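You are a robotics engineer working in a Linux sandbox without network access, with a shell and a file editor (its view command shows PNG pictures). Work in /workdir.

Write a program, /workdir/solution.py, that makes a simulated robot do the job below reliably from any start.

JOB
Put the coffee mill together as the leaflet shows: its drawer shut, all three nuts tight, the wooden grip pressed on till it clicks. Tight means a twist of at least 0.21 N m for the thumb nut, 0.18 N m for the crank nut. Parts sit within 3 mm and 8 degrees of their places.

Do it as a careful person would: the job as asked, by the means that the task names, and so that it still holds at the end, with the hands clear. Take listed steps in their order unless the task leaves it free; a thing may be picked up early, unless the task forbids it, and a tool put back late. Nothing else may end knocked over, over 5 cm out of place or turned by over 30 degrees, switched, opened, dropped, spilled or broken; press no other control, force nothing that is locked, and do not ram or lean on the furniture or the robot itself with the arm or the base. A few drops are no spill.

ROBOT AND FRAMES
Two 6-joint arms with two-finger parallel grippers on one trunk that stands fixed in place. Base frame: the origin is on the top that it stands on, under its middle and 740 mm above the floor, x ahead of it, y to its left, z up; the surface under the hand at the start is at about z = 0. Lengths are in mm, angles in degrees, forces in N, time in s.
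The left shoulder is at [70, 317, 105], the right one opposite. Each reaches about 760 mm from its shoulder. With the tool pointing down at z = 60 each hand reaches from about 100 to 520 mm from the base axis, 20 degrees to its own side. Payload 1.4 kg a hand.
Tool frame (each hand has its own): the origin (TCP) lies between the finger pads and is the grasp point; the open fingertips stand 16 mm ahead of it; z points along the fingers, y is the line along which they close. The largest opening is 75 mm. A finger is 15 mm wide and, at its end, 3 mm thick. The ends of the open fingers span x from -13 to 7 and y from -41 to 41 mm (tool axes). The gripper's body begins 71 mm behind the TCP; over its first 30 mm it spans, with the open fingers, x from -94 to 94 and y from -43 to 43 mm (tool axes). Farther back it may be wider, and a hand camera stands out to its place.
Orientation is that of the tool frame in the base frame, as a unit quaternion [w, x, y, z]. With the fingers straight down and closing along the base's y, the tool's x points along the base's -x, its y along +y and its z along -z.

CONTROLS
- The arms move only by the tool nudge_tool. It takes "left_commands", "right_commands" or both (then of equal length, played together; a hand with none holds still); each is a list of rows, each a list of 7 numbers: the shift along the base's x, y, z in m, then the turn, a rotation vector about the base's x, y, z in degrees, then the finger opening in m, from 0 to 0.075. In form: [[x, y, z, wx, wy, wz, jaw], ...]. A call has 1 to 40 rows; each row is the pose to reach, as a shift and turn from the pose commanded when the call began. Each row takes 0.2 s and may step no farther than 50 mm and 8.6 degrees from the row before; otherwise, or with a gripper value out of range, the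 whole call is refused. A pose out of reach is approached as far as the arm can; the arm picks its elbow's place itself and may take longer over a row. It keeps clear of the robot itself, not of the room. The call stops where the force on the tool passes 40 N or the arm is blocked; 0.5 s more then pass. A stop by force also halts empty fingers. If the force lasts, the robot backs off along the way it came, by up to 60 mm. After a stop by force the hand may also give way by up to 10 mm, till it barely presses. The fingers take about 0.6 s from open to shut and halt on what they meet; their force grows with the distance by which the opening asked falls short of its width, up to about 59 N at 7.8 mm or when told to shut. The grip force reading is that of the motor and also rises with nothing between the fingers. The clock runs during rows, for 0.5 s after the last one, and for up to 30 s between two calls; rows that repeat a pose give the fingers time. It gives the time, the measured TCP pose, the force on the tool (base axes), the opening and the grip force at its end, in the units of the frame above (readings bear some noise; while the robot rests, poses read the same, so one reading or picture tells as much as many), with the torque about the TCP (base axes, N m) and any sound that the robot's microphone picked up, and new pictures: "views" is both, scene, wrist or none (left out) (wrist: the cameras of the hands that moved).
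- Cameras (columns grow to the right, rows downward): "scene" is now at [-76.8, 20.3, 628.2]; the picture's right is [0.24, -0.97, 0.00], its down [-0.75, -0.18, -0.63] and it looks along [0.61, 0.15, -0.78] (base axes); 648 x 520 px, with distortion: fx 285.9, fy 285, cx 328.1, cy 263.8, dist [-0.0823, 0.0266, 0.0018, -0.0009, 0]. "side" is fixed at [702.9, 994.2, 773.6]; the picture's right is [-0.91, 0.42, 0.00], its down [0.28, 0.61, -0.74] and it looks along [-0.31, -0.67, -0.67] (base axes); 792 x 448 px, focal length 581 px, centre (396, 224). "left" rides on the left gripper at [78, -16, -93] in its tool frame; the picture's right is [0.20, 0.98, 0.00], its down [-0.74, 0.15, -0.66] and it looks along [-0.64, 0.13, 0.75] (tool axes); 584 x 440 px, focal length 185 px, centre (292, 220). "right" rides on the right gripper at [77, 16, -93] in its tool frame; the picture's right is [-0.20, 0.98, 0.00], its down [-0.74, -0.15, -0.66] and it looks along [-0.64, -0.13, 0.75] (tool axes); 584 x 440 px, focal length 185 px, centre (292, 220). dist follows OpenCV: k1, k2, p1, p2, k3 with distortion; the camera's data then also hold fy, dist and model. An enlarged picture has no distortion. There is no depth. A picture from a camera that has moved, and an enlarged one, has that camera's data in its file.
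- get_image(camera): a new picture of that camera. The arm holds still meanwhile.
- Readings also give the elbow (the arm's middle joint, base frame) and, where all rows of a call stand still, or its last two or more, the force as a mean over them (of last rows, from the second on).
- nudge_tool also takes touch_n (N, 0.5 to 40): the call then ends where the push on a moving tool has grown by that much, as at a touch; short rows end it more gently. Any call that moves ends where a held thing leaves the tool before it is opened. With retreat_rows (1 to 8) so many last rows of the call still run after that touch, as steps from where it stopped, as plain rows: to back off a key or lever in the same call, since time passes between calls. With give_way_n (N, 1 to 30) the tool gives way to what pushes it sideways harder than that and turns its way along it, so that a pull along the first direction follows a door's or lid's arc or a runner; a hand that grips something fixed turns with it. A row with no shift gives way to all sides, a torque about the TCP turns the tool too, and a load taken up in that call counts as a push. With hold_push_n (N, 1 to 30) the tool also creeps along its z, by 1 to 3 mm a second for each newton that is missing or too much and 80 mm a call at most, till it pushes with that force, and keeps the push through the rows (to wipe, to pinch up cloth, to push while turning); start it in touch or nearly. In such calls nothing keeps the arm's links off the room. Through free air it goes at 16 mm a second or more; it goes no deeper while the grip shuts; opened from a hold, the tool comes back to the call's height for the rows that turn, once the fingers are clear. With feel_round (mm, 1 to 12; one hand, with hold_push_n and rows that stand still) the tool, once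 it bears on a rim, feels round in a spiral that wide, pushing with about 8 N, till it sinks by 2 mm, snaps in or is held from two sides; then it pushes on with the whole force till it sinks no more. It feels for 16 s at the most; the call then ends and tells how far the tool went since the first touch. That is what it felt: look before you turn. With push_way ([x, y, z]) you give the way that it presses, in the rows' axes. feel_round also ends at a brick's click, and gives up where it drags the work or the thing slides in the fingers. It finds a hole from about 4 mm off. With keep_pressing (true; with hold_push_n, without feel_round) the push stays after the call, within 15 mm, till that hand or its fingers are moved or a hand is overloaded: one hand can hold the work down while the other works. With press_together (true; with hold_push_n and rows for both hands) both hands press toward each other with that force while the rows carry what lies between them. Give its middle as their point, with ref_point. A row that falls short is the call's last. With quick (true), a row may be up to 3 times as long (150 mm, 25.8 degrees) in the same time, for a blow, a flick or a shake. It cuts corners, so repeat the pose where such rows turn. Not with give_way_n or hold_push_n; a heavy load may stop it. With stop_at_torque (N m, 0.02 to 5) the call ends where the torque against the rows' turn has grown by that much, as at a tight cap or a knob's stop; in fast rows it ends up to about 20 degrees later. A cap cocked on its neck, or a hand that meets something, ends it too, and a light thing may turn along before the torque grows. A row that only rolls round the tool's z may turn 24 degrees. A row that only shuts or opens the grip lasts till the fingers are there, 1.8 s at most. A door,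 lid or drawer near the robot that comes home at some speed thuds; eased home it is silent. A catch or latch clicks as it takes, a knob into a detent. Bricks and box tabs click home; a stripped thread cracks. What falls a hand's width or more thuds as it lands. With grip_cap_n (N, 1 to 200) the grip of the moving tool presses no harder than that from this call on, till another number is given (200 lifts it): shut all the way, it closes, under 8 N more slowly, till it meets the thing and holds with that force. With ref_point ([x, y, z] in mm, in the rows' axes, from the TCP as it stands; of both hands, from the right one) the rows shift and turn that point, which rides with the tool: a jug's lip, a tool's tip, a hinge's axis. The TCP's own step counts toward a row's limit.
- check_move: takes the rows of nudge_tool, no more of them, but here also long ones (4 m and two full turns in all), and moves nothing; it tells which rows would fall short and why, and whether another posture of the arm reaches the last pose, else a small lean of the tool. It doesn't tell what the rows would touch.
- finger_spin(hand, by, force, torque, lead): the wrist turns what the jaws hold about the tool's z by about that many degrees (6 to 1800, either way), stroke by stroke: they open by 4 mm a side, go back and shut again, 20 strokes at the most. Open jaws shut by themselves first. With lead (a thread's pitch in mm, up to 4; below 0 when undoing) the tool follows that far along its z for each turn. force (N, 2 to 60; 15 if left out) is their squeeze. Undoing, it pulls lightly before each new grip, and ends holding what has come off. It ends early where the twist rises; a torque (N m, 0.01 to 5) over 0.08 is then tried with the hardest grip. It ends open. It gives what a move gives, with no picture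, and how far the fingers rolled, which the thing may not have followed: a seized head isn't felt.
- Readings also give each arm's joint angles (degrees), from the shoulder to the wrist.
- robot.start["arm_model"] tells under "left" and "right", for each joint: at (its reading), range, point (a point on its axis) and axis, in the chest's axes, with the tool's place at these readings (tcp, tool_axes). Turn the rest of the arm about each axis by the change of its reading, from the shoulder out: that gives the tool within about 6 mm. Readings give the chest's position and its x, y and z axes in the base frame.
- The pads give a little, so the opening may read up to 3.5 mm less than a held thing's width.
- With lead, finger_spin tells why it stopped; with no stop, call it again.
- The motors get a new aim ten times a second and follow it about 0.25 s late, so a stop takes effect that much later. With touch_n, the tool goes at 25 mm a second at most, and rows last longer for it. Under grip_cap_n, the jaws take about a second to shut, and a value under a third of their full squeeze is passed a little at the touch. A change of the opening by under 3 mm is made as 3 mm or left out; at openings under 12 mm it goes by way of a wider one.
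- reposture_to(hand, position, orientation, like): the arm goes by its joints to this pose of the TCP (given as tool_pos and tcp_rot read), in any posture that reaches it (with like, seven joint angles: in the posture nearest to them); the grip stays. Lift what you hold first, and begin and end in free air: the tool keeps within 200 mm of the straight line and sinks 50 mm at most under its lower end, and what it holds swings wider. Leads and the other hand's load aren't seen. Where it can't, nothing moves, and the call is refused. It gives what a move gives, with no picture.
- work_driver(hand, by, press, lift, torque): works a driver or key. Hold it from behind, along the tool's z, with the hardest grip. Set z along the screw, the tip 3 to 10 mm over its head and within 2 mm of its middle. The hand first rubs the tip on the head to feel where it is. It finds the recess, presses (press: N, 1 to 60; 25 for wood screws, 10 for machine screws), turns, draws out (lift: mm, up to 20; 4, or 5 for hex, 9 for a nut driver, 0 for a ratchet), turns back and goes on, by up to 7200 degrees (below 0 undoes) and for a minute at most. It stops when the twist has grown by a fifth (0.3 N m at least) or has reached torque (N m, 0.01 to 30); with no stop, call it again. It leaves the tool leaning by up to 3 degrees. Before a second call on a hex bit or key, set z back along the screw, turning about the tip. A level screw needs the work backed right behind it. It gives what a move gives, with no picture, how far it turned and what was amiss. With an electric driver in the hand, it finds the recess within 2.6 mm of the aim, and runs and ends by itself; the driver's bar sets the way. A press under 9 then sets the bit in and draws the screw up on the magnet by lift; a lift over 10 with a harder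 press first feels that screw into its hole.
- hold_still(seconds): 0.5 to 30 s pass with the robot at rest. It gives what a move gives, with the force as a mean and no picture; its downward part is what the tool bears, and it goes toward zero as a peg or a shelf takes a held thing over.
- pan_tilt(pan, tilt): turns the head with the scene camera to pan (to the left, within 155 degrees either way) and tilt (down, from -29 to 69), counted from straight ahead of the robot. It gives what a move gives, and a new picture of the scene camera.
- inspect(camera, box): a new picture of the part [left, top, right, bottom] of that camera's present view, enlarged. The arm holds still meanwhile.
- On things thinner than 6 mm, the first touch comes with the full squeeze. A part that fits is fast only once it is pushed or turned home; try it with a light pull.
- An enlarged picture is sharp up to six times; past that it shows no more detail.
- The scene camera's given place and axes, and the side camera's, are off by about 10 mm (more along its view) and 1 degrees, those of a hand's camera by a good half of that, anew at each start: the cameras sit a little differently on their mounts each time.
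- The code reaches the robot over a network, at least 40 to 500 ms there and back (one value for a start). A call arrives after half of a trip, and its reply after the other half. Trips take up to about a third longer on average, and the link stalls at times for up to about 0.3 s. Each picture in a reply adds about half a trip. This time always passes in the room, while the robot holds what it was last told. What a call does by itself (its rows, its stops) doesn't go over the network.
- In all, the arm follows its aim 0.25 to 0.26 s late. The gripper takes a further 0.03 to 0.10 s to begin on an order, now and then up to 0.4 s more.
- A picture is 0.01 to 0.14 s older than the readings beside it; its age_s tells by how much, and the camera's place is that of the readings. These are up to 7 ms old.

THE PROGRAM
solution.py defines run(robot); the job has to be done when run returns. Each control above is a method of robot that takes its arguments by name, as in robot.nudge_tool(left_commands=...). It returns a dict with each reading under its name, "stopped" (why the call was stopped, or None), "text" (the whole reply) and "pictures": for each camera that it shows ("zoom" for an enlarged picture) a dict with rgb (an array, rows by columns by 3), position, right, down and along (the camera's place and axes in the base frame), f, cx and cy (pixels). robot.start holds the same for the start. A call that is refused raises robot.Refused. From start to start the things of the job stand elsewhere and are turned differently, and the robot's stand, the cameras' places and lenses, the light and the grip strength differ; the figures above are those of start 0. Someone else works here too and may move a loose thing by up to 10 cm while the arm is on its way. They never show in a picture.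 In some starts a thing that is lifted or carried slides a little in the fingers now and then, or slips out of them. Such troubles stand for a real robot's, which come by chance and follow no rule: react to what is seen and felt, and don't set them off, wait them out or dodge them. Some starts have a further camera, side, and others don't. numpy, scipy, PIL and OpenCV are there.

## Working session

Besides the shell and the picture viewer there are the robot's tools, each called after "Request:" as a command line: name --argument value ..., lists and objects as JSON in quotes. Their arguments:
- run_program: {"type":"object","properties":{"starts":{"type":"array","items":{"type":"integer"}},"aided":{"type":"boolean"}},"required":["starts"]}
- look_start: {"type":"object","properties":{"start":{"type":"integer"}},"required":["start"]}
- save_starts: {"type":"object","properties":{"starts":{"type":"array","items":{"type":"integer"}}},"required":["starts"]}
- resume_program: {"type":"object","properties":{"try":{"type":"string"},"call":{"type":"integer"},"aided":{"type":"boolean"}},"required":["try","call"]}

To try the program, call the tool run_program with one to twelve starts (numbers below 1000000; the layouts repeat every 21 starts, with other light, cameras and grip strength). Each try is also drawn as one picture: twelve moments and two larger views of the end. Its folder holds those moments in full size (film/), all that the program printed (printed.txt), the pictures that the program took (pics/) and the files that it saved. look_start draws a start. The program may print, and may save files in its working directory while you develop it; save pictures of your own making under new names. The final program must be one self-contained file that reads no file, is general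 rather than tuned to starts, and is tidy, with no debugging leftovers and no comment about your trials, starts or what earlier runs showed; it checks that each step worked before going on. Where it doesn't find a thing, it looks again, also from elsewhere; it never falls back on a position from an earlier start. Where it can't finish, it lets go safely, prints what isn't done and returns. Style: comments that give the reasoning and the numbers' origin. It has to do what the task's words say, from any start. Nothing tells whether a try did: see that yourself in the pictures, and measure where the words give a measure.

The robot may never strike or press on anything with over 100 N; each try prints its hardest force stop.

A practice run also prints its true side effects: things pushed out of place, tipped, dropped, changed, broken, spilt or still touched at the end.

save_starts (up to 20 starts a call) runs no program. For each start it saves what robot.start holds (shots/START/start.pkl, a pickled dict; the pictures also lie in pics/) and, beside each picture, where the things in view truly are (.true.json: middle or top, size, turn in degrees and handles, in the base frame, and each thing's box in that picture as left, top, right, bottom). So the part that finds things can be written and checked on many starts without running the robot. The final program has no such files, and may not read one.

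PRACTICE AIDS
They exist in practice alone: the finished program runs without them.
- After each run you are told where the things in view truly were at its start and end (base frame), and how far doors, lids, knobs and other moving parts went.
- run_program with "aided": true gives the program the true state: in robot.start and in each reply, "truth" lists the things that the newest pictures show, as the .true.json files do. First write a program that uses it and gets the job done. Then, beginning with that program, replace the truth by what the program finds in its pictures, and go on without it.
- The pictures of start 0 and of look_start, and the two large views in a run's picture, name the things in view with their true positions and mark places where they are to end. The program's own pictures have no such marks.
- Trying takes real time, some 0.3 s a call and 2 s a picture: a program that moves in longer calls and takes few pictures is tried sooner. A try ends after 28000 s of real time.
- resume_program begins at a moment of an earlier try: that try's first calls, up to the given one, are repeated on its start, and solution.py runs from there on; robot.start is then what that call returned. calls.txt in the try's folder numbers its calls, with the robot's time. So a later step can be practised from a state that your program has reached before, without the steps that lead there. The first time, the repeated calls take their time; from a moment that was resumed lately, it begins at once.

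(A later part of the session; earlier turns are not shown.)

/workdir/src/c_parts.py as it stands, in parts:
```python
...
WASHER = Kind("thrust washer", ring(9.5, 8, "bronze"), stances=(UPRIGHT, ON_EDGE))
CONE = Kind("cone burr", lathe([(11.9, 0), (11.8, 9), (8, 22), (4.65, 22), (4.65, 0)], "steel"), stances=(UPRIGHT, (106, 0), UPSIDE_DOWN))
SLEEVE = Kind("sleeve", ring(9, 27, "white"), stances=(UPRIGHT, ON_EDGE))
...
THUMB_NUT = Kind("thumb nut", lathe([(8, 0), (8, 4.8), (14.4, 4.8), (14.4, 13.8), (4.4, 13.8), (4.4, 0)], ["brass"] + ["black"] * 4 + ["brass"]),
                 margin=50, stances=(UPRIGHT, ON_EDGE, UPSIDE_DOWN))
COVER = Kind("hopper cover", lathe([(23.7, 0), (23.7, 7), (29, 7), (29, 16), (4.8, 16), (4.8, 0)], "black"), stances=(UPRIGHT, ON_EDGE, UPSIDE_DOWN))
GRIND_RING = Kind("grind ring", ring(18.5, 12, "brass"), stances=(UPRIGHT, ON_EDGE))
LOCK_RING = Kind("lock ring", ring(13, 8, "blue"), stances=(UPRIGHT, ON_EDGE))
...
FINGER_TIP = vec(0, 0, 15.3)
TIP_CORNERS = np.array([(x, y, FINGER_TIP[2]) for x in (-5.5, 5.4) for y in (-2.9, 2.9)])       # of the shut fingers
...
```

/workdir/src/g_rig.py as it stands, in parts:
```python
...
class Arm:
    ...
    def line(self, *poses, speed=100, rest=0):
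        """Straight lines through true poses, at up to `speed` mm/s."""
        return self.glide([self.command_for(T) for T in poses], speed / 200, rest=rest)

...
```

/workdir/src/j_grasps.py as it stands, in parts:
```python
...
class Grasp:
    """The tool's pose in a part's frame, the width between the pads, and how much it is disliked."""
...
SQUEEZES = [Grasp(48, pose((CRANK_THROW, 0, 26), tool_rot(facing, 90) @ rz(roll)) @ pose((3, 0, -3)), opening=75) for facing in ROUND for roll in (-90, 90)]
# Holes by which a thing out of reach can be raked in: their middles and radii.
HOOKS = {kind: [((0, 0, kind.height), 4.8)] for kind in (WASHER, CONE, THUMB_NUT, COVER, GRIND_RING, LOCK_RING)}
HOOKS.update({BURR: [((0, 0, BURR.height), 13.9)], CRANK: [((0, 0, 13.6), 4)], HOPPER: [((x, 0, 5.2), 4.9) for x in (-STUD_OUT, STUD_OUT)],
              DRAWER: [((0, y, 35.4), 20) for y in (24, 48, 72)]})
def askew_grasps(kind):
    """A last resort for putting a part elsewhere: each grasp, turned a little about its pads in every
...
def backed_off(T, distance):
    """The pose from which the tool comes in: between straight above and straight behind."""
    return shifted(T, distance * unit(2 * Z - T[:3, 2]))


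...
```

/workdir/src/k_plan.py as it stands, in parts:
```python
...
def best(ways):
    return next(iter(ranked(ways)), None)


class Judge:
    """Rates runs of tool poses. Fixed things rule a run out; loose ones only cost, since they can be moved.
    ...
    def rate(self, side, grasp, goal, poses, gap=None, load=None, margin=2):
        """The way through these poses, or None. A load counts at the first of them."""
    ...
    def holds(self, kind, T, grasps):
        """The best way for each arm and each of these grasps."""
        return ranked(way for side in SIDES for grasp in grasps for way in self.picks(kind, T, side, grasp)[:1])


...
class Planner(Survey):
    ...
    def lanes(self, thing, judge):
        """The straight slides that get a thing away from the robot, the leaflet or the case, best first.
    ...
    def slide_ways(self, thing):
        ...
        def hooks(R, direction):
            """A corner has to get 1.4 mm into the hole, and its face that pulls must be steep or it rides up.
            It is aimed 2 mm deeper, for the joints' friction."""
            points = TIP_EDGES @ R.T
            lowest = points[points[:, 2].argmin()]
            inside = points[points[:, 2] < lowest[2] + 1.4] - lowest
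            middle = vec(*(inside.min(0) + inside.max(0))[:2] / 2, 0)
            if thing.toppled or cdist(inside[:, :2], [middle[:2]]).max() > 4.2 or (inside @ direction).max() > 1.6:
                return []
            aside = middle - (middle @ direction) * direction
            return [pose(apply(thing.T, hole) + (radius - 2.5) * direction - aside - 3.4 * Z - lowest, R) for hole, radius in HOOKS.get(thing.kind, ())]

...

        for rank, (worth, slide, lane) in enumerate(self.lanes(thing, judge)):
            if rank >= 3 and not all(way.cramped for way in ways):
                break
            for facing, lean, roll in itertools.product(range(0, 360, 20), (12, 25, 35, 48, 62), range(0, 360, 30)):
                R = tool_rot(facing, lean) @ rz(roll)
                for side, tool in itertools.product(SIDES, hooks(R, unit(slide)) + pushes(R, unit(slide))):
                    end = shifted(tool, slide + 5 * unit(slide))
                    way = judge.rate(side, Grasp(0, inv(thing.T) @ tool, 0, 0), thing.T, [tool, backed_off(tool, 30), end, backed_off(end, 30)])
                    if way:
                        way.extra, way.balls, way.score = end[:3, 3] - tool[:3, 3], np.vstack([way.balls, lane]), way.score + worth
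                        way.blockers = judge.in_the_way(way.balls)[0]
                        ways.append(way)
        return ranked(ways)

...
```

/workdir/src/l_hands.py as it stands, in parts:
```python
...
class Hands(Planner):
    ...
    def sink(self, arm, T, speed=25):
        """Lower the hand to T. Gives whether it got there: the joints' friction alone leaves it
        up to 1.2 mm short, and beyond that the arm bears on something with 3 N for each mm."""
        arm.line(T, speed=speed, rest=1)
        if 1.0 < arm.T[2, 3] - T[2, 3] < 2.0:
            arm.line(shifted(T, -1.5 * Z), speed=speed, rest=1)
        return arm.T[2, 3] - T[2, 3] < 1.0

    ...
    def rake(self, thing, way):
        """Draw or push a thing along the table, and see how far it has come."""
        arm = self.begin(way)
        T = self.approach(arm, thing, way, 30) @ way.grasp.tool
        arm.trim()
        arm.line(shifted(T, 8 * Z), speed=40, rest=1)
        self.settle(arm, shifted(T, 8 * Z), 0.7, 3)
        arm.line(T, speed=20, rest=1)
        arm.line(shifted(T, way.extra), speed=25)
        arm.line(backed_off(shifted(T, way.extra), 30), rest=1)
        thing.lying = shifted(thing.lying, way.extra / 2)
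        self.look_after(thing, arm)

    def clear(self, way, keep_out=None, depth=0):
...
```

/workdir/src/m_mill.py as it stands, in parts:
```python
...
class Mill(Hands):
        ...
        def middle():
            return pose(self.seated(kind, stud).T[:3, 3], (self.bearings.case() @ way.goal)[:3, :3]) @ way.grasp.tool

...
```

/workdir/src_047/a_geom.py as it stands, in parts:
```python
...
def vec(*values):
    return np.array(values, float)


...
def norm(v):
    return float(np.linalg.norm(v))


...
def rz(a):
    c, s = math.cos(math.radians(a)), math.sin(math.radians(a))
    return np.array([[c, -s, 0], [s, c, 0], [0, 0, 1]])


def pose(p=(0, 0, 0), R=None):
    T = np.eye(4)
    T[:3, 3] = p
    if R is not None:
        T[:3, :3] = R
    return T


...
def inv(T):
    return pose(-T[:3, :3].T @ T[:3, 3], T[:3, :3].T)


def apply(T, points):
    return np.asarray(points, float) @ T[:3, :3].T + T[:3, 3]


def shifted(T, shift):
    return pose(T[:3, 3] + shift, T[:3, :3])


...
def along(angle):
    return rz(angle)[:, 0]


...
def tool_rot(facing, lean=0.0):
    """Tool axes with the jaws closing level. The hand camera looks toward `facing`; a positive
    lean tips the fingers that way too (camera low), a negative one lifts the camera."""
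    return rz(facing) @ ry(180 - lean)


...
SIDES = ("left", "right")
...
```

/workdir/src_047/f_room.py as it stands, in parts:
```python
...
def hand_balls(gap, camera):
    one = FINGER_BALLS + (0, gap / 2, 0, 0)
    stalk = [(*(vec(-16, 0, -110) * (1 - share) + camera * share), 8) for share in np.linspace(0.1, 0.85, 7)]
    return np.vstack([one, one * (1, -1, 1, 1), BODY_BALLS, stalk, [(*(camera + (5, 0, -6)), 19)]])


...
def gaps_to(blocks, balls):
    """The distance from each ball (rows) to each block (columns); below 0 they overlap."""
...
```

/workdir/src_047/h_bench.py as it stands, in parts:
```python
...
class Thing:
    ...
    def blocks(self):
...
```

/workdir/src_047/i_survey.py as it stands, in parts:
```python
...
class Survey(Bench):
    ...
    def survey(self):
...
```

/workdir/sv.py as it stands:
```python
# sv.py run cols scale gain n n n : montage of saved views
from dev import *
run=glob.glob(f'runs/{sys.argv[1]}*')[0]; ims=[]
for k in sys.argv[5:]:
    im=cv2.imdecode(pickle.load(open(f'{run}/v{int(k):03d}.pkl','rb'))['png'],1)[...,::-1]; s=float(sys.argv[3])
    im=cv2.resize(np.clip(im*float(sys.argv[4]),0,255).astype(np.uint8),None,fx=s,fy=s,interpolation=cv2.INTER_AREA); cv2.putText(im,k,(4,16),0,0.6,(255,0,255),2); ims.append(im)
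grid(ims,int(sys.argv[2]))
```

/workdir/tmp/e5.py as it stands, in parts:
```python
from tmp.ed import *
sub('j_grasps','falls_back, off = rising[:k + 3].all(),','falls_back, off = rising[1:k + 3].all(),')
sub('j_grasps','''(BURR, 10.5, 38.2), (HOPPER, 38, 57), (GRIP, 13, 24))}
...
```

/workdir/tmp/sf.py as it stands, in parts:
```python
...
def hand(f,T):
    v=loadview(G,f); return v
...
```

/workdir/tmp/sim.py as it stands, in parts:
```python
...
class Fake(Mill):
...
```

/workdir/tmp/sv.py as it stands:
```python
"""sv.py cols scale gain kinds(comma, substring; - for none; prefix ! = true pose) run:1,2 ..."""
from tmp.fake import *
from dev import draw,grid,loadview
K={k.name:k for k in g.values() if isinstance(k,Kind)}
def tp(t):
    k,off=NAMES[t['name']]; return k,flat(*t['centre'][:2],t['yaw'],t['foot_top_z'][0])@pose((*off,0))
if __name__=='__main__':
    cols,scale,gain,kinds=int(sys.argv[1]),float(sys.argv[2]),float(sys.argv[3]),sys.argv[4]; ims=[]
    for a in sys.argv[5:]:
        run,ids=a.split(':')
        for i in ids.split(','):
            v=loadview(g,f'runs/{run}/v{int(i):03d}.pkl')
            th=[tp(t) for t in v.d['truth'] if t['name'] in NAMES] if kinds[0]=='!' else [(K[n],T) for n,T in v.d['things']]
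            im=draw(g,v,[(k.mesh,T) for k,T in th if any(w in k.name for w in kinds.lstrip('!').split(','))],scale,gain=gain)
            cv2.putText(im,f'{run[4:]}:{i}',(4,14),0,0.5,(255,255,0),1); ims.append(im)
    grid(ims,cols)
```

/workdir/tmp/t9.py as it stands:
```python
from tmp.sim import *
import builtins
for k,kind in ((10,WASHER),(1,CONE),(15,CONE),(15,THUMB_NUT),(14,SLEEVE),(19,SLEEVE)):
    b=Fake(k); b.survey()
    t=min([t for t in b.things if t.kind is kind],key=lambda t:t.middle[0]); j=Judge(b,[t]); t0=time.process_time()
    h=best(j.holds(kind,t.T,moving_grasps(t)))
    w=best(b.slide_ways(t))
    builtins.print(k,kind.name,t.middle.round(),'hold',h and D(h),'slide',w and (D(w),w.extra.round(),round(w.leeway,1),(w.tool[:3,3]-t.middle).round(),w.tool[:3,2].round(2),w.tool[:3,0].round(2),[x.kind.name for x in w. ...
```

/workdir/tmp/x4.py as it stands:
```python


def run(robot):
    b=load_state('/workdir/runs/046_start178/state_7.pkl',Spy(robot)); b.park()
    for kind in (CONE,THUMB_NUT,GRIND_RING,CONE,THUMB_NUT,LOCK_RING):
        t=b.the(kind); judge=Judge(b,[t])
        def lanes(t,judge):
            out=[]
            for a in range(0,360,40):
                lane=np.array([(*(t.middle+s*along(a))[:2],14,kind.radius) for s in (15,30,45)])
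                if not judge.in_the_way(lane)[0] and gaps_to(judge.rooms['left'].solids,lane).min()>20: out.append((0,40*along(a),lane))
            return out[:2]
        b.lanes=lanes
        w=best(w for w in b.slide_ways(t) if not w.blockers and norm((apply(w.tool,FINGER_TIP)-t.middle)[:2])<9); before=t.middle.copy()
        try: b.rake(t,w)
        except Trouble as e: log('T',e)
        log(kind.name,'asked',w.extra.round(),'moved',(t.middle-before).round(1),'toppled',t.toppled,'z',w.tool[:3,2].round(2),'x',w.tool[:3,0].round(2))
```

```bash
cd /workdir && grep nudge runs/052_start178/replies.txt | sed -E 's/\["(left|right) joints[^]]*\][^]]*\]//' | cut -c1-110 | sed -n 2,45p; grep -l "> rake.*thumb nut" runs/*/log.txt; grep -h -A2 "> rake" runs/0[34]*/log.txt | grep -A2 "rake" | cut -c1-150 | head -60; ./py tmp/sv.py 4 1.0 1.3 none 052_start178:77,78,81,82
```

```text
#156 219.6 [9] nudge_tool [14]  ('left', [246.2, 119.9, 63.5], [0.4, -0.5, 1.0], 0.0, 45.5, [45.7, -15.2, 0.0,
#158 222.1 [13] nudge_tool [6]  ('left', [251.2, 114.9, 42.6], [-0.4, 0.2, 1.6], 0.0, 46.2, [45.7, -12.0, 0.0,
#159 223.2 [14] nudge_tool [2]  ('left', [250.4, 115.1, 42.8], [-1.8, 1.0, -1.0], 0.0, 45.6, [45.5, -12.0, 0.0
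#160 224.3 [15] nudge_tool [2]  ('left', [249.9, 115.5, 43.0], [1.4, -0.9, -1.0], 0.0, 46.2, [45.5, -12.2, 0.0
#161 226.1 [17] nudge_tool [6]  ('left', [249.4, 115.5, 37.2], [0.7, 0.1, 8.2], 0.0, 45.9, [45.7, -11.8, 0.0, 
#162 229.0 [22] nudge_tool [11]  ('left', [210.6, 97.9, 37.6], [0.6, 1.5, 1.8], 0.0, 45.9, [56.7, -15.1, 0.0, 
#163 230.7 [24] nudge_tool [5]  ('left', [205.2, 103.2, 64.2], [-0.7, 0.4, -1.9], 0.0, 45.6, [56.7, -18.1, 0.0
#165 236.0 [29] nudge_tool [11]  ('left', [248.7, 270.8, 271.0], [0.5, 0.9, 1.0], 0.0, 45.9, [9.5, -38.6, 0.0,
#166 239.3 [31] nudge_tool [13]  ('right', [100.6, -50.1, 64.6], [1.5, 0.7, 0.1], 0.0, 44.4, [67.0, -22.9, 0.0
#168 241.6 [32] nudge_tool [6]  ('right', [99.2, -45.0, 43.2], [0.7, 0.2, 2.5], 0.0, 44.0, [67.7, -19.6, 0.0, 
#169 242.7 [33] nudge_tool [2]  ('right', [97.0, -44.3, 43.7], [1.1, 0.4, -0.7], 0.0, 43.7, [68.2, -19.7, 0.0,
#170 243.8 [33] nudge_tool [2]  ('right', [98.0, -44.7, 44.0], [-0.1, -0.2, 1.9], 0.0, 43.9, [68.0, -20.2, 0.0
#171 245.7 [34] nudge_tool [6]  ('right', [96.9, -44.9, 36.5], [0.8, 0.2, 1.3], 0.0, 44.1, [68.2, -19.5, 0.0, 
#172 248.7 [36] nudge_tool [12]  ('right', [142.7, -44.8, 36.3], [-1.8, -1.4, -0.5], 0.0, 43.9, [57.5, -13.6, 
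#173 250.4 [37] nudge_tool [5]  ('right', [144.1, -51.1, 64.7], [-0.9, 1.0, -1.7], 0.0, 44.3, [56.4, -17.3, 0.
#175 256.4 [46] nudge_tool [9]  ('right', [279.8, -114.4, 59.9], [-2.2, -0.2, -0.7], 0.0, 43.8, [38.3, -17.8, 
#177 259.2 [50] nudge_tool [7]  ('right', [285.1, -111.3, 37.6], [-1.0, 0.8, 1.4], 0.0, 44.4, [38.1, -14.3, 0.
#178 260.3 [51] nudge_tool [2]  ('right', [285.0, -111.0, 36.0], [-1.8, -2.3, -0.9], 0.0, 43.8, [38.1, -13.8, 
#179 261.4 [51] nudge_tool [2]  ('right', [285.1, -111.1, 36.1], [-1.6, -0.9, -0.9], 0.0, 44.2, [38.0, -13.8, 
#180 262.4 [52] nudge_tool [2]  ('right', [284.2, -111.6, 35.3], [1.2, 1.9, 0.1], 0.0, 43.9, [38.0, -13.8, 0.0
#181 264.3 [55] nudge_tool [6]  ('right', [284.0, -111.5, 28.4], [-0.1, 0.0, 2.1], 0.0, 43.7, [38.1, -13.0, 0.
#182 267.4 [60] nudge_tool [12]  ('right', [328.8, -111.9, 28.3], [-3.7, -1.3, 1.3], 0.0, 44.1, [32.3, -4.5, 0
#183 269.1 [61] nudge_tool [5]  ('right', [324.7, -114.9, 56.9], [-0.2, 0.1, -1.7], 0.0, 44.2, [32.3, -8.8, 0.
#185 274.3 [69] nudge_tool [10]  ('right', [206.7, 95.7, 71.7], [1.4, 3.1, 1.3], 0.0, 44.0, [69.4, 19.3, 0.0, 
#187 276.7 [72] nudge_tool [6]  ('right', [208.5, 102.2, 50.1], [-0.9, -1.7, 1.1], 0.0, 44.1, [69.3, 22.2, 0.0
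#188 277.8 [74] nudge_tool [2]  ('right', [208.6, 103.0, 49.6], [-0.2, 1.3, 0.6], 0.0, 44.1, [69.3, 22.3, 0.0,
#189 278.9 [75] nudge_tool [2]  ('right', [208.1, 103.4, 49.8], [1.7, 2.7, 0.5], 0.0, 44.0, [69.5, 22.2, 0.0, 
#190 279.9 [76] nudge_tool [2]  ('right', [208.4, 103.4, 49.8], [0.6, -0.8, -1.2], 0.0, 44.3, [69.5, 22.3, 0.0
#191 281.8 [79] nudge_tool [6]  ('right', [208.6, 103.6, 44.7], [-0.1, -0.6, 2.1], 0.0, 43.8, [69.4, 22.4, 0.0
#192 284.9 [83] nudge_tool [12]  ('right', [254.9, 105.3, 43.6], [-1.7, -3.9, -0.9], 0.0, 44.4, [63.5, 26.5, 0
#193 286.6 [85] nudge_tool [5]  ('right', [252.9, 99.9, 71.6], [0.3, 0.5, -0.8], 0.0, 44.3, [63.4, 24.2, 0.0, 
runs/039_start99/log.txt
runs/051_start178/log.txt
runs/052_start178/log.txt
  > rake #180 268s cpu 29 thrust washer way(right lean 40 w0 score -2 extra  blk [])
  TROUBLE #180 268s there is no free path ['fit', 'put_on', 'fetch', 'shift', 'w', 'rake', 'begin', 'park', 'travel']
      sight_loose v78 #184 crank arm scene => fit(0.72 n292 s1.2 [ 1.5  1.4 -1.7 -0.2  0.1  0. ]) 
  > rake #184 271s cpu 29 thrust washer way(right lean 40 w0 score -2 extra  blk [])
  TROUBLE #184 271s there is no free path ['fit', 'put_on', 'fetch', 'shift', 'w', 'rake', 'begin', 'park', 'travel']
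      sight_loose v80 #188 crank arm scene => fit(0.72 n454 s1.3 [ 1.6  1.4 -1.7 -0.2  0.1 -0. ]) 
  > rake #188 275s cpu 30 thrust washer way(right lean 40 w0 score -2 extra  blk [])
  TROUBLE #188 275s there is no free path ['fit', 'put_on', 'fetch', 'shift', 'w', 'rake', 'begin', 'park', 'travel']
      sight_loose v82 #192 crank arm scene => fit(0.72 n292 s1.3 [ 1.5  1.4 -1.7 -0.2  0.1  0. ]) 
  > rake #192 278s cpu 31 thrust washer way(right lean 40 w0 score -2 extra  blk [])
      sight_loose v83 #195 thrust washer right => None 
  > forget #195 289s cpu 31 thrust washer
--
  > rake #205 300s cpu 33 thrust washer way(right lean 40 w0 score -2 extra  blk [])
   !! #206 306s nudge_tool None ["right hand out of reach, approached as far as the arm can: row 19 (row 19: the arm would meet the robot's body; shor
      sight_loose v91 #207 thrust washer right => None 
--
  > rake #214 309s cpu 34 thrust washer way(right lean 40 w0 score -2 extra  blk [])
   !! #215 314s nudge_tool None ["right hand out of reach, approached as far as the arm can: row 4 (row 4: the arm would meet the robot's body; short 
      sight_loose v97 #216 thrust washer right => None 
--
  > rake #91 158s cpu 22 drawer way(left lean 50 w0 score 14 extra  blk [])
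      sight_loose v50 #93 drawer left => fit(0.72 n440 s1.6 [ 0.5  0.9 -1.9  0.   0.1 -0. ]) 
      sight_loose v51 #101 drawer left => fit(0.75 n435 s1.7 [12.5  2.1 -1.5 -0.1  0.1 -3.9]) 
--
  > rake #470 784s cpu 54 hopper cover way(right lean 55 w0 score -10 extra  blk [])
      sight_loose v137 #473 hopper cover right => fit(0.56 n279 s3.1 [ 1.5  1.7 -4.2 -0.4  0.4  4.4]) 
      sight_loose v138 #480 hopper cover right => fit(0.70 n504 s1.8 [ 6.2  1.3 -2.  -0.   0.  -6.2]) 
  > rake #480 803s cpu 56 hopper cover way(right lean 49 w0 score -8 extra  blk [])
      sight_loose v139 #482 hopper cover right => fit(0.68 n485 s2.2 [ 3.7 -0.2 -3.  -0.   0.2  0.5]) 
      sight_loose v140 #487 hopper cover right => fit(0.56 n497 s2.8 [-3.8 -0.6 -2.2 -0.6  0.4  8.4]) 
--
  > rake #200 295s cpu 41 outer burr way(left lean 55 w0 score -10 extra  blk [])
      sight_loose v73 #202 outer burr left => fit(0.72 n592 s3.3 [ 1.5 -0.8 -4.1  0.   0.4 -2.2]) 
      sight_loose v74 #210 outer burr left => fit(0.74 n574 s3.6 [-10.2   5.8  -3.8  -0.    0.5  -0.1]) 
--
  > rake #152 254s cpu 32 outer burr way(right lean 49 w0 score -7 extra  blk [])
      sight_loose v75 #154 outer burr right => fit(0.77 n563 s0.7 [ 2.3  1.5  0.3 -0.   0.1  6. ]) 
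      sight_loose v76 #161 outer burr right => fit(0.75 n563 s0.9 [-4.6  4.7  0.2 -0.1 -0.1  5.4]) 
--
  > rake #200 0s cpu 2 outer burr way(left lean 55 w0 score -10 extra  blk [])
  TROUBLE #200 0s 'Arm' object has no attribute 'buckled' ['fit', 'put_on', 'fetch', 'shift', 'w', 'rake', 'approach', 'travel', 'follow', 'glide', 'u
CRASH Traceback (most recent call last):
--
  > rake #203 297s cpu 2 outer burr way(left lean 55 w0 score -10 extra  blk [])
      sight_loose v74 #205 outer burr left => fit(0.71 n562 s2.7 [-0.5 -0.2 -3.2 -0.1  0.1 -3. ]) 
      sight_loose v75 #211 outer burr left => fit(0.69 n561 s1.6 [-7.1  0.5 -1.5 -0.1  0.  -1.5]) 
  > rake #211 313s cpu 3 outer burr way(left lean 46 w0 score -5 extra  blk [])
      sight_loose v76 #213 outer burr left => fit(0.69 n607 s3.8 [ 2.2 -0.7 -4.1 -0.1  0.6  0.7]) 
      sight_loose v77 #220 outer burr left => fit(0.73 n585 s3.2 [-7.   6.5 -3.3  0.1  0.4  0.9]) 
--
  > rake #249 317s cpu 44 cone burr way(right lean 50 w0 score 15 extra  blk [])
      sight_loose v126 #256 cone burr right => None 
  > forget #256 327s cpu 45 cone burr
--
  > rake #468 801s cpu 51 hopper cover way(right lean 55 w0 score -11 extra  blk [])
      sight_loose v131 #471 hopper cover right => fit(0.49 n503 s1.9 [ 1.7  0.   1.7 -0.3 -0.1 -1.2]) 
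      sight_loose v132 #477 hopper cover right => fit(0.50 n290 s1.8 [ 1.5 -0.2  1.2 -0.4  0.1  3.3]) 
  > rake #477 820s cpu 53 hopper cover way(right lean 52 w0 score -9 extra  blk [])
      sight_loose v133 #479 hopper cover right => fit(0.50 n282 s1.4 [-0.8 -3.   0.7 -0.3 -0.1 -2.3]) 
```

```bash
cd /workdir && cat > tmp/e1.py <<'E'
from tmp.ed import *
sub('l_hands','''        arm.line(T, speed=20, rest=1)
        arm.line(shifted(T, way.extra), speed=25)''','''        # The camera may be 3 mm off in height, so a fingertip that is over the thing feels its way down.
        hooked = gaps_to(thing.blocks(), np.array([(*apply(T, FINGER_TIP)[:2], 2, 0)])).min() < 0
        for deeper in (0, 2.5, 2.5) if hooked else (0,):
            T = shifted(T, -deeper * Z)
            if not self.sink(arm, T, 20):
                break
        arm.line(shifted(T, way.extra), speed=25)''')
sub('k_plan','''A corner has to get 1.4 mm into the hole, and its face that pulls must be steep or it rides up.
            It is aimed 2 mm deeper, for the joints' friction.''','''A corner has to get 1.4 mm into the hole, and its face that pulls must be steep or it rides up.''')
sub('k_plan','- aside - 3.4 * Z -','- aside - 3 * Z -')
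E
PYTHONPATH=. python3 tmp/e1.py; sed -i 's/for kind in (CONE,THUMB_NUT,GRIND_RING,CONE,THUMB_NUT,LOCK_RING)/for kind in (THUMB_NUT,CONE,GRIND_RING,LOCK_RING,THUMB_NUT)/; s/        try: b.rake(t,w)/        if not w: continue\n        try: b.rake(t,w)/; s/t=b.the(kind); judge/t=[x for x in b.things if x.kind is kind][-1]; b.things.reverse(); judge/' tmp/x4.py; ./mk tmp/x4.py; grep -o '"name": "thumb nut"[^}]*' shots/0/pics/*scene.true.json | head -2; ls shots | head -3
```

```text
"name": "thumb nut", "centre": [286.0, 165.0, 8.0], "size": [30.0, 30.0, 15.0], "yaw": 51.0, "tilt": 0, "foot_top_z": [0.0, 15.0], "box": [304, 293, 316, 305]
"name": "thumb nut", "centre": [365.0, -146.0, 8.0], "size": [30.0, 30.0, 15.0], "yaw": -68.0, "tilt": 0, "foot_top_z": [0.0, 15.0], "box": [429, 291, 442, 302]
0
1
10
```

Request:
resume_program --try "046_start178" --call 154 --aided true

```text
start 178: the program ran to its end; ended at 317 s after 53 calls; force stops 0; side effects: none; picture: runs/053_start178/film.png
truly, at the start (base frame, mm): mill case middle [331.0, 238.0, 55.0], turned -151.0 degrees; grounds drawer middle [452.0, 366.0, 22.0], turned -120.0 degrees; outer burr middle [374.0, 457.0, 11.0], turned -118.0 degrees; steel spindle middle [327.0, 37.0, 81.0], turned -131.0 degrees; thrust washer middle [34.0, 183.0, 4.0], turned 69.0 degrees; cone burr middle [249.0, 115.0, 11.0], turned 30.0 degrees; spindle sleeve middle [194.0, 55.0, 14.0], turned 26.0 degrees; red hopper middle [567.0, 468.0, 29.0], turned -128.0 degrees; hopper cover middle [630.0, 394.0, 8.0], turned -103.0 degrees; notched grind ring middle [289.0, -111.0, 6.0], turned -103.0 degrees; lock ring middle [238.0, -34.0, 4.0], turned -98.0 degrees; crank arm middle [458.0,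 521.0, 14.0], turned 48.0 degrees; thumb nut middle [214.0, 158.0, 8.0], turned -53.0 degrees; thumb nut middle [100.0, -46.0, 8.0], turned 7.0 degrees; crank nut middle [132.0, 24.0, 10.0], turned 110.0 degrees; wooden crank grip middle [216.0, 318.0, 13.0], turned -49.0 degrees
truly, at the end (base frame, mm): mill case middle [331.0, 238.0, 55.0], turned -151.0 degrees; grounds drawer middle [324.0, 251.0, 36.0], turned -151.0 degrees; outer burr middle [335.0, 232.0, 92.0], turned -151.0 degrees; steel spindle middle [335.0, 231.0, 136.0], turned -63.0 degrees; thrust washer middle [34.0, 183.0, 4.0], turned 69.0 degrees; cone burr middle [212.0, 98.0, 11.0], turned 30.0 degrees; spindle sleeve middle [194.0, 55.0, 14.0], turned 26.0 degrees; red hopper middle [567.0, 468.0, 29.0], turned -128.0 degrees; hopper cover middle [630.0, 394.0, 8.0], turned -103.0 degrees; notched grind ring middle [333.0, -107.0, 6.0], turned -102.0 degrees; lock ring middle [282.0, -30.0, 4.0], turned -94.0 degrees; crank arm middle [458.0, 521.0, 14.0], turned 48.0 degrees; thumb nut middle [214.0, 157.0, 8.0], turned -52.0 degrees; thumb nut middle [100.0, -46.0, 8.0], turned 7.0 degrees; crank nut middle [132.0, 24.0, 10.0], turned 110.0 degrees; wooden crank grip middle [214.0, 317.0, 13.0], turned -117.0 degrees
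```

```bash
cd /workdir && cut -c1-180 runs/053_start178/log.txt | head -70
```

```text
  > rake #155 214s cpu 3 thumb nut way(right lean 48 w0 score 18 extra  blk [])
      sight_loose v75 #157 thumb nut right => fit(0.67 n268 s2.1 [-2.2  1.2  2.1  0.1 -0.1 -1.4]) 
        sink #161 False [146.    9.8  34.4] -> [145.6   8.6  29. ] short 2.0 F [0.2, 0.5, 2.1]
      sight_loose v76 #164 thumb nut right => fit(0.61 n290 s4.0 [ 11.5 -20.1   3.    0.1  -0.2 -13.1]) 
thumb nut asked [-22.  39.   0.] moved [1.8 2.  0. ] toppled False z [ 0.1  0.7 -0.7] x [-0.9 -0.2 -0.4]
  > rake #164 232s cpu 5 cone burr way(left lean 25 w0 score 20 extra  blk [])
      sight_loose v77 #167 cone burr left => fit(0.77 n511 s2.0 [-0.6 -0.6  0.4 -0.4 -0.3  0.5]) 
        sink #173 False [132.8  59.9  43.5] -> [132.6  62.4  37.2] short 1.6 F [-3.8, 2.7, 8.7]
      sight_loose v78 #176 cone burr left => fit(0.77 n386 s2.6 [-17.4  -9.6   1.3  -0.3  -0.1   1.9]) 
cone burr asked [-42. -15.   0.] moved [-37.9 -18.7   0. ] toppled False z [ 0.3 -0.3 -0.9] x [-0.7  0.6 -0.4]
  > rake #176 255s cpu 9 grind ring way(right lean 35 w0 score 20 extra  blk [])
      sight_loose v79 #179 grind ring right => fit(0.57 n599 s2.0 [-2.3 -1.5 -2.3 -0.2  0.1 -0.6]) 
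        sink #183 True [211.5 281.3  30. ] -> [210.7 281.2  21.8] short 0.0 F [1.2, 0.0, 0.6]
        sink #185 False [210.7 281.2  21.8] -> [208.2 281.   20.8] short 1.5 F [-1.9, -0.4, 3.6]
      sight_loose v80 #188 grind ring right => fit(0.72 n375 s3.4 [21.3  3.9 -2.9 -0.2  0.2  6.2]) 
grind ring asked [45.  0.  0.] moved [37.6 -0.1  0. ] toppled False z [ 0.4  0.4 -0.8] x [-0.6 -0.5 -0.6]
  > rake #188 279s cpu 15 lock ring way(right lean 25 w0 score 20 extra  blk [])
      sight_loose v81 #190 lock ring right => fit(0.79 n543 s1.5 [-1.2  1.  -1.6  0.   0.  -1.5]) 
        sink #194 True [214.8 187.2  26.1] -> [212.5 186.8  19.7] short 0.7 F [-3.4, -3.4, 10.6]
        sink #195 False [212.5 186.8  19.7] -> [212.5 186.8  19.7] short 3.2 F [-3.0, -3.6, 10.1]
      sight_loose v82 #198 lock ring right => fit(0.82 n387 s2.8 [21.6  3.9 -1.8 -0.  -0.1  1.1]) 
lock ring asked [45.  0.  0.] moved [41.5  3.3  0. ] toppled False z [ 0.2  0.4 -0.9] x [-0.5 -0.8 -0.4]
  > rake #198 299s cpu 18 thumb nut way(right lean 48 w0 score 18 extra  blk [])
      sight_loose v83 #200 thumb nut right => fit(0.65 n275 s2.0 [-5.1 -0.4  1.7  0.1 -0.1  0.5]) 
        sink #204 False [146.2   9.7  34.5] -> [145.9   9.   29.3] short 2.7 F [0.7, -0.9, 1.8]
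      sight_loose v84 #207 thumb nut right => fit(0.63 n288 s2.6 [  8.7 -20.3   5.2   0.2   0.3   0.7]) 
thumb nut asked [-22.  39.   0.] moved [-1.3  1.3  0. ] toppled False z [ 0.1  0.7 -0.7] x [-0.9 -0.2 -0.4]
```

```bash
cd /workdir && cat > tmp/e1.py <<'E'
from tmp.ed import *
cut('l_hands','        # The camera may be 3 mm off in height, so a fingertip','        arm.line(shifted(T, way.extra), speed=25)','''        arm.line(T, speed=20, rest=1)
        # The camera may be 3 mm off in height, so a fingertip that is over the thing goes on down till it is held up.
        hooked = gaps_to(thing.blocks(), np.array([(*apply(T, FINGER_TIP)[:2], 2, 0)])).min() < 0
        for _ in range(3):
            if hooked and arm.T[2, 3] - T[2, 3] < 3:
                T = shifted(T, -2 * Z)
                arm.line(T, speed=20, rest=1)
''')
E
PYTHONPATH=. python3 tmp/e1.py; sed -i 's/for kind in (THUMB_NUT,CONE,GRIND_RING,LOCK_RING,THUMB_NUT)/for kind in (THUMB_NUT,THUMB_NUT,CONE,LOCK_RING)/; s/ b.things.reverse();/ b.things.reverse();/' tmp/x4.py; ./mk tmp/x4.py
```

```text
(no output)
```

Request:
resume_program --try "046_start178" --call 154 --aided true

```text
start 178: the program ran to its end; ended at 274 s after 33 calls; force stops 0; side effects: none; picture: runs/054_start178/film.png
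truly, at the start (base frame, mm): mill case middle [331.0, 238.0, 55.0], turned -151.0 degrees; grounds drawer middle [452.0, 366.0, 22.0], turned -120.0 degrees; outer burr middle [374.0, 457.0, 11.0], turned -118.0 degrees; steel spindle middle [327.0, 37.0, 81.0], turned -131.0 degrees; thrust washer middle [34.0, 183.0, 4.0], turned 69.0 degrees; cone burr middle [249.0, 115.0, 11.0], turned 30.0 degrees; spindle sleeve middle [194.0, 55.0, 14.0], turned 26.0 degrees; red hopper middle [567.0, 468.0, 29.0], turned -128.0 degrees; hopper cover middle [630.0, 394.0, 8.0], turned -103.0 degrees; notched grind ring middle [289.0, -111.0, 6.0], turned -103.0 degrees; lock ring middle [238.0, -34.0, 4.0], turned -98.0 degrees; crank arm middle [458.0, 521.0, 14.0], turned 48.0 degrees; thumb nut middle [214.0, 158.0, 8.0], turned -53.0 degrees; thumb nut middle [100.0, -46.0, 8.0], turned 7.0 degrees; crank nut middle [132.0, 24.0, 10.0], turned 110.0 degrees; wooden crank grip middle [216.0, 318.0, 13.0], turned -49.0 degrees
truly, at the end (base frame, mm): mill case middle [331.0, 238.0, 55.0], turned -151.0 degrees; outer burr middle [335.0, 232.0, 92.0], turned -151.0 degrees; steel spindle middle [335.0, 231.0, 136.0], turned -63.0 degrees; thrust washer middle [34.0, 183.0, 4.0], turned 69.0 degrees; cone burr middle [232.0, 105.0, 11.0], turned -90.0 degrees; spindle sleeve middle [194.0, 55.0, 14.0], turned 26.0 degrees; red hopper middle [567.0, 468.0, 29.0], turned -128.0 degrees; hopper cover middle [630.0, 394.0, 8.0], turned -103.0 degrees; notched grind ring middle [289.0, -111.0, 6.0], turned -103.0 degrees; lock ring middle [238.0, -34.0, 4.0], turned -98.0 degrees; crank arm middle [458.0, 521.0, 14.0], turned 48.0 degrees; thumb nut middle [214.0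, 157.0, 8.0], turned -53.0 degrees; thumb nut middle [96.0, -43.0, 8.0], turned 0.0 degrees; crank nut middle [132.0, 24.0, 10.0], turned 110.0 degrees; wooden crank grip middle [214.0, 317.0, 13.0], turned -117.0 degrees; spindle block middle [327.0, 40.0, 13.0], turned -131.0 degrees
```

```bash
cd /workdir && cut -c1-180 runs/054_start178/log.txt | head -70;  grep nudge runs/054_start178/replies.txt | sed -E 's/\["(left|right) joints[^]]*\][^]]*\]//' | cut -c1-100 | sed -n 2,24p
```

```text
  > rake #155 214s cpu 3 thumb nut way(right lean 48 w0 score 18 extra  blk [])
      sight_loose v75 #157 thumb nut right => fit(0.67 n267 s2.1 [-2.2  1.2  2.1  0.1 -0.  -0.7]) 
      sight_loose v76 #165 thumb nut right => fit(0.60 n259 s3.5 [ 11.9 -19.1   2.6   0.2  -0.2   2.8]) 
thumb nut asked [-22.  39.   0.] moved [1.6 2.8 0. ] toppled False z [ 0.1  0.7 -0.7] x [-0.9 -0.2 -0.4]
  > rake #165 233s cpu 5 thumb nut way(right lean 35 w0 score 19 extra  blk [])
      sight_loose v77 #167 thumb nut right => fit(0.65 n301 s0.8 [-0.9  0.2  1.   0.1 -0.  -1.2]) 
      sight_loose v78 #176 thumb nut right => fit(0.60 n259 s3.0 [-26.4   2.    0.7   0.    0.   17.5]) 
thumb nut asked [45.  0.  0.] moved [-4.9  3.2  0. ] toppled False z [-0.1  0.6 -0.8] x [-0.4 -0.8 -0.5]
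  > rake #176 252s cpu 8 cone burr way(left lean 25 w0 score 20 extra  blk [])
      sight_loose v79 #179 cone burr left => fit(0.78 n519 s2.0 [-0.6 -0.8  0.7 -0.4 -0.3  0.9]) 
      sight_loose v80 #187 cone burr left => None 
  > forget #187 273s cpu 9 cone burr
T the cone burr was lost from sight
cone burr asked [-42. -15.   0.] moved [-21.7  -8.5   0. ] toppled False z [ 0.3 -0.3 -0.9] x [-0.7  0.6 -0.4]
#156 220.5 [11] nudge_tool [17]  ('right', [213.3, 145.7, 65.3], [0.6, 0.0, 1.7], 0.0, 42.1, [61.7, 
#158 222.8 [15] nudge_tool [6]  ('right', [213.6, 154.8, 43.8], [-0.7, -2.0, 1.9], 0.0, 42.2, [62.2,
#159 223.9 [17] nudge_tool [2]  ('right', [213.6, 156.1, 45.5], [0.3, 0.3, 0.3], 0.0, 42.5, [62.3, 2
#160 225.0 [18] nudge_tool [2]  ('right', [213.0, 156.0, 45.0], [1.4, 1.6, -0.1], 0.0, 42.3, [62.4, 
#161 226.8 [20] nudge_tool [6]  ('right', [211.8, 156.7, 38.5], [0.6, 0.7, 2.2], 0.0, 42.5, [62.6, 2
#162 228.1 [22] nudge_tool [3]  ('right', [212.8, 158.6, 38.6], [0.0, 0.5, 2.6], 0.0, 42.0, [62.6, 2
#163 231.2 [27] nudge_tool [12]  ('right', [188.8, 196.2, 35.2], [-1.3, -5.5, 0.7], 0.0, 42.6, [68.0
#164 232.9 [29] nudge_tool [5]  ('right', [186.9, 188.5, 63.4], [1.4, 0.6, -1.5], 0.0, 42.6, [67.8, 
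#166 238.1 [36] nudge_tool [10]  ('right', [100.4, -48.4, 64.3], [1.1, 2.1, -0.4], 0.0, 42.7, [67.1,
#168 240.3 [41] nudge_tool [6]  ('right', [98.2, -45.8, 44.8], [1.1, 0.0, 2.5], 0.0, 42.3, [67.8, -2
#169 241.4 [42] nudge_tool [2]  ('right', [98.2, -44.8, 44.0], [-0.1, -2.3, 0.2], 0.0, 42.0, [67.9, 
#170 242.5 [43] nudge_tool [2]  ('right', [98.5, -44.4, 43.9], [0.3, -1.5, 0.2], 0.0, 42.2, [68.2, -
#171 244.4 [45] nudge_tool [6]  ('right', [98.3, -44.9, 36.8], [0.4, -0.1, 1.6], 0.0, 42.4, [68.1, -
#172 245.6 [46] nudge_tool [3]  ('right', [98.0, -42.2, 36.3], [0.3, -3.7, 3.7], 0.0, 42.1, [68.2, -
#173 246.9 [48] nudge_tool [3]  ('right', [97.1, -40.7, 35.9], [2.1, -2.2, 9.0], 0.0, 42.1, [68.4, -
#174 250.0 [54] nudge_tool [12]  ('right', [144.0, -43.3, 32.9], [-2.0, 0.0, -1.4], 0.0, 42.0, [57.4
#175 251.7 [56] nudge_tool [5]  ('right', [145.5, -50.5, 60.9], [-1.5, 0.3, -2.1], 0.0, 42.7, [56.4,
#177 257.6 [66] nudge_tool [13]  ('right', [246.9, -261.4, 278.4], [0.4, 0.0, 1.5], 0.0, 42.0, [9.2,
#178 261.1 [70] nudge_tool [14]  ('left', [248.4, 118.2, 64.8], [-1.2, -1.2, 1.3], 0.0, 45.8, [45.7,
#180 263.5 [74] nudge_tool [6]  ('left', [247.6, 116.6, 41.9], [0.4, 0.6, 1.3], 0.0, 45.9, [45.8, -1
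#181 264.6 [75] nudge_tool [2]  ('left', [248.8, 116.0, 43.0], [-0.7, 1.2, -0.9], 0.0, 46.2, [45.7, 
#182 265.7 [76] nudge_tool [2]  ('left', [250.0, 115.9, 42.6], [-1.7, 1.3, -0.7], 0.0, 46.3, [45.6, 
#183 267.6 [78] nudge_tool [6]  ('left', [250.4, 115.7, 37.4], [0.0, -0.1, 7.6], 0.0, 46.0, [45.5, -
```

```bash
cd /workdir && cat tmp/sv.py | head -20; ./py tmp/sv.py 3 0.8 1.3 none 054_start178:77,78,80 2>&1 | tail -3
```

```text
"""sv.py cols scale gain kinds(comma, substring; - for none; prefix ! = true pose) run:1,2 ..."""
from tmp.fake import *
from dev import draw,grid,loadview
K={k.name:k for k in g.values() if isinstance(k,Kind)}
def tp(t):
    k,off=NAMES[t['name']]; return k,flat(*t['centre'][:2],t['yaw'],t['foot_top_z'][0])@pose((*off,0))
if __name__=='__main__':
    cols,scale,gain,kinds=int(sys.argv[1]),float(sys.argv[2]),float(sys.argv[3]),sys.argv[4]; ims=[]
    for a in sys.argv[5:]:
        run,ids=a.split(':')
        for i in ids.split(','):
            v=loadview(g,f'runs/{run}/v{int(i):03d}.pkl')
            th=[tp(t) for t in v.d['truth'] if t['name'] in NAMES] if kinds[0]=='!' else [(K[n],T) for n,T in v.d['things']]
            im=draw(g,v,[(k.mesh,T) for k,T in th if any(w in k.name for w in kinds.lstrip('!').split(','))],scale,gain=gain)
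            cv2.putText(im,f'{run[4:]}:{i}',(4,14),0,0.5,(255,255,0),1); ims.append(im)
    grid(ims,cols)
```

View /workdir/tmp/a.png

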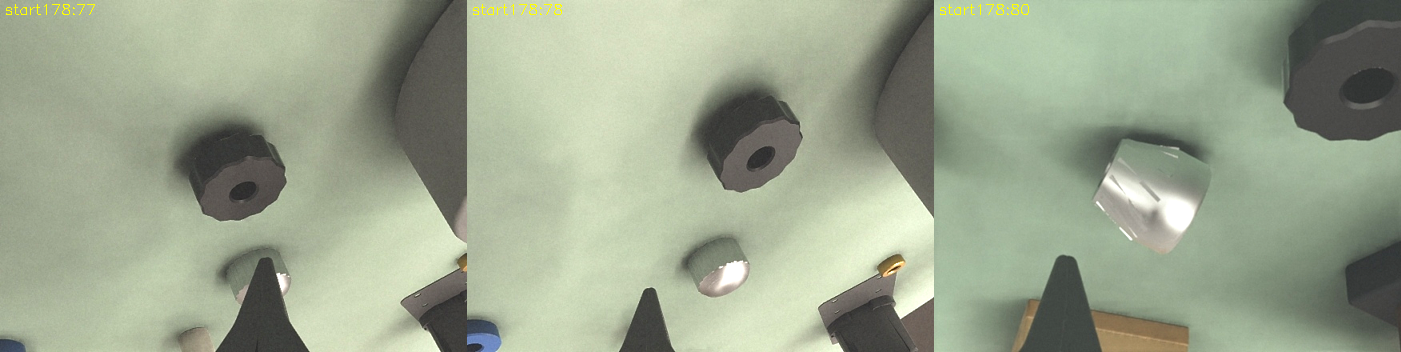

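```bash
cd /workdir && cat > tmp/e1.py <<'E'
from tmp.ed import *
sub('j_grasps','# Holes by which a thing out of reach can be raked in: their middles and radii.','# Holes by which a thing out of reach can be drawn along: their middles and radii. A nut\'s hole doesn\'t catch a fingertip.')
sub('j_grasps','(WASHER, CONE, THUMB_NUT, COVER, GRIND_RING, LOCK_RING)}\nHOOKS','(WASHER, CONE, COVER, GRIND_RING, LOCK_RING)}\nHOOKS')
sub('k_plan','''                    way = judge.rate(side, Grasp(0, inv(thing.T) @ tool, 0, 0), thing.T, [tool, backed_off(tool, 30), end, backed_off(end, 30)])''',
'''                    tipping = 12 * (apply(tool, FINGER_TIP)[2] > 1.2 * thing.kind.radius)
                    way = judge.rate(side, Grasp(0, inv(thing.T) @ tool, tipping, 0), thing.T, [tool, backed_off(tool, 30), end, backed_off(end, 30)])''')
sub('l_hands','''        thing.lying = shifted(thing.lying, way.extra / 2)
''','''        thing.lying = shifted(thing.lying, way.extra / 2)
        thing.tumbled |= thing.kind in (CONE, SLEEVE)
''')
E
PYTHONPATH=. python3 tmp/e1.py; ./py tmp/t9.py; ./mk; cat simall
```

```text
10 thrust washer [ 34. 183.   4.] hold None slide ('(right lean 35 sc 7 )', array([ -8., -44.,   0.]), np.float64(-0.4), array([-0., -8., 16.]), array([-0.29,  0.5 , -0.82]), array([-0.95, -0.08,  0.29]), []) cpu 21.3
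1 cone burr [138. 272.  11.] hold None slide ('(right lean 35 sc 13 )', array([ 34., -29.,   0.]), np.float64(13.8), array([ 5., -6., 24.]), array([-0.1 ,  0.56, -0.82]), array([-0.78, -0.55, -0.29]), []) cpu 4.6
15 cone burr [  75. -164.   11.] hold (right lean 20 sc 10 ) slide ('(left lean 25 sc 17 )', array([ 8., 44.,  0.]), np.float64(15.1), array([ 1.,  5., 24.]), array([ 0.07, -0.42, -0.91]), array([-0.93,  0.3 , -0.21]), []) cpu 5.7
15 thumb nut [ 137. -268.    7.] hold None slide None cpu 13.6
14 sleeve [ 78. -30.  14.] hold (right lean 41 sc 13 ) slide ('(left lean 48 sc 19 )', array([ 37., -65.,   0.]), np.float64(6.9), array([-4., 26.,  2.]), array([-0.37, -0.64, -0.67]), array([-0.87,  0.5 ,  0.  ]), []) cpu 9.6
19 sleeve [ 79. -18.  14.] hold (right lean 41 sc 12 ) slide ('(left lean 48 sc 20 )', array([ 22., -39.,   0.]), np.float64(6.8), array([-4., 26.,  2.]), array([-0.37, -0.64, -0.67]), array([-0.87,  0.5 ,  0.  ]), []) cpu 10.4
#!/bin/bash
cd /workdir; A=(); B=(); i=0; for k in "$@"; do if ((i%2)); then B+=($k); else A+=($k); fi; i=$((i+1)); done
./py tmp/sim.py "${A[@]}" "" > tmp/o1.txt 2>/dev/null & ./py tmp/sim.py "${B[@]}" "" > tmp/o2.txt 2>/dev/null; wait; cat tmp/o1.txt tmp/o2.txt | sort -n | cut -c1-200
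```

```bash
cd /workdir && cat > tmp/t10.py <<'E'
from tmp.sim import *
import builtins
P=builtins.print
b=Fake(15); b.survey(); kind=THUMB_NUT
t=min([t for t in b.things if t.kind is kind],key=lambda t:t.middle[0]); j=Judge(b,[t])
P([(o.kind.name,o.middle[:2].round()) for o in b.things if norm(o.middle-t.middle)<160])
for w,s,l in b.lanes(t,j): P(round(w),s.round())
h=j.holds(kind,t.T,askew_grasps(kind))
for w in h[:4]: P(D(w),round(w.leeway,1),[x.kind.name for x in w.blockers])
own=t.blocks(); hand=hand_balls(0,vec(78,0,-93))
for a in (80,100):
  direction=along(a); n=[0,0,0]
  for facing, lean, roll in itertools.product(range(0, 360, 20), (12, 25, 35, 48, 62), range(0, 360, 30)):
    R = tool_rot(facing, lean) @ rz(roll)
    behind = np.array([(*(t.middle + share * direction)[:2], 4, 0) for share in range(-100, 0)])
    start = behind[gaps_to(own, behind).min(1) > 9][-1]
    tool = pose(vec(*start[:2], 3) - R @ FINGER_TIP * (1, 1, 0) - (TIP_CORNERS @ R[2]).min() * Z, R)
    balls = np.vstack([np.c_[apply(T, hand[:, :3]), hand[:, 3]] for T in (tool, shifted(tool, 8 * Z), backed_off(tool, 20))])
    gaps, touching = (gaps_to(own, placed).min(1) for placed in (balls, balls[:len(hand)] + (*7 * direction, 0)))
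    ok=gaps.min() >= 2 and (balls[:len(hand)][touching < 0, 2] <= 12).all()
    ws=[j.rate(s,Grasp(0,inv(t.T)@tool,0,0),t.T,[tool,backed_off(tool,30)]) for s in SIDES]
    n[0]+=ok; n[1]+=any(ws); n[2]+=ok and any(ws)
    if any(ws) and n[1]<12: P(a,facing,lean,roll,ok,round(gaps.min(),1),balls[:len(hand)][touching < 0, 2].max(initial=0).round(),D(best(ws)))
  P(a,n)
E
./py tmp/t10.py; grep -l "start\(15\|36\|57\|78\|99\|120\)$" /dev/null; for d in runs/*start{36,57,78,99,120}; do [ -f $d/log.txt ] && echo $d $(grep -c TROUBLE $d/log.txt) $(grep -h "ALL DONE\|FAILED" $d/log.txt | cut -c1-80); done
```

```text
[("spindle's block", array([ 205., -142.])), ('thrust washer', array([ 151., -195.])), ('cone burr', array([  75., -164.])), ('thumb nut', array([ 137., -268.]))]
14 [38. 14.  0.]
12 [31. 26.  0.]
9 [40.  0.  0.]
8 [70.  0.  0.]
6 [66. 24.  0.]
5 [ 38. -14.   0.]
5 [ 66. -24.   0.]
4 [ 31. -26.   0.]
3 [54. 45.  0.]
3 [20. 35.  0.]
0 [ 54. -45.   0.]
-3 [ 35. -61.   0.]
-6 [ 7. 39.  0.]
-20 [12. 69.  0.]
-21 [ 20. -35.   0.]
-54 [ 12. -69.   0.]
(right lean 24 sc -5 ) 2.7 []
(right lean 19 sc -7 ) 2.0 []
(right lean 29 sc -8 ) 3.1 []
(left lean 48 sc -8 ) 7.6 []
80 120 35 60 False 2.2 14.0 (right lean 35 sc -10 )
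80 140 25 90 False -0.5 15.0 (right lean 25 sc -6 )
80 140 35 90 False 1.0 14.0 (right lean 35 sc -9 )
80 160 25 90 False -1.9 15.0 (right lean 25 sc -5 )
80 160 35 90 False -1.7 16.0 (right lean 35 sc -15 )
80 160 35 120 False 1.0 16.0 (right lean 35 sc -11 )
80 180 25 90 False -3.5 15.0 (right lean 25 sc -10 )
80 180 25 120 False -3.5 16.0 (right lean 25 sc -4 )
80 180 35 120 False -4.3 16.0 (right lean 35 sc -5 )
80 200 25 90 False -3.5 15.0 (right lean 25 sc -19 )
80 200 25 120 False -5.2 16.0 (right lean 25 sc -2 )
80 [np.int64(198), 35, np.int64(0)]
100 120 25 60 False 3.0 13.0 (right lean 25 sc -13 )
100 120 35 60 False 4.3 14.0 (right lean 35 sc 0 )
100 140 25 60 False 1.0 16.0 (right lean 25 sc -14 )
100 140 25 90 False 3.7 15.0 (right lean 25 sc 8 )
100 140 35 90 True 4.4 10.0 (right lean 35 sc -2 )
100 160 25 90 False -0.5 15.0 (right lean 25 sc 9 )
100 160 25 120 False 4.4 14.0 (right lean 25 sc -13 )
100 180 25 120 False 0.1 16.0 (right lean 25 sc 10 )
100 180 35 120 False 1.0 16.0 (right lean 35 sc 9 )
100 200 25 90 False -3.5 15.0 (right lean 25 sc -6 )
100 200 25 120 False -3.5 16.0 (right lean 25 sc 10 )
100 [np.int64(198), 35, np.int64(1)]
runs/029_start36 1
runs/030_start36 0
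runs/034_start57 7
runs/038_start78 6 FAILED #785 1415s not found: outer burr
runs/039_start99 19 FAILED #578 935s the thumb nut is out of reach
runs/042_start120 9 ALL DONE #909 1832s
```

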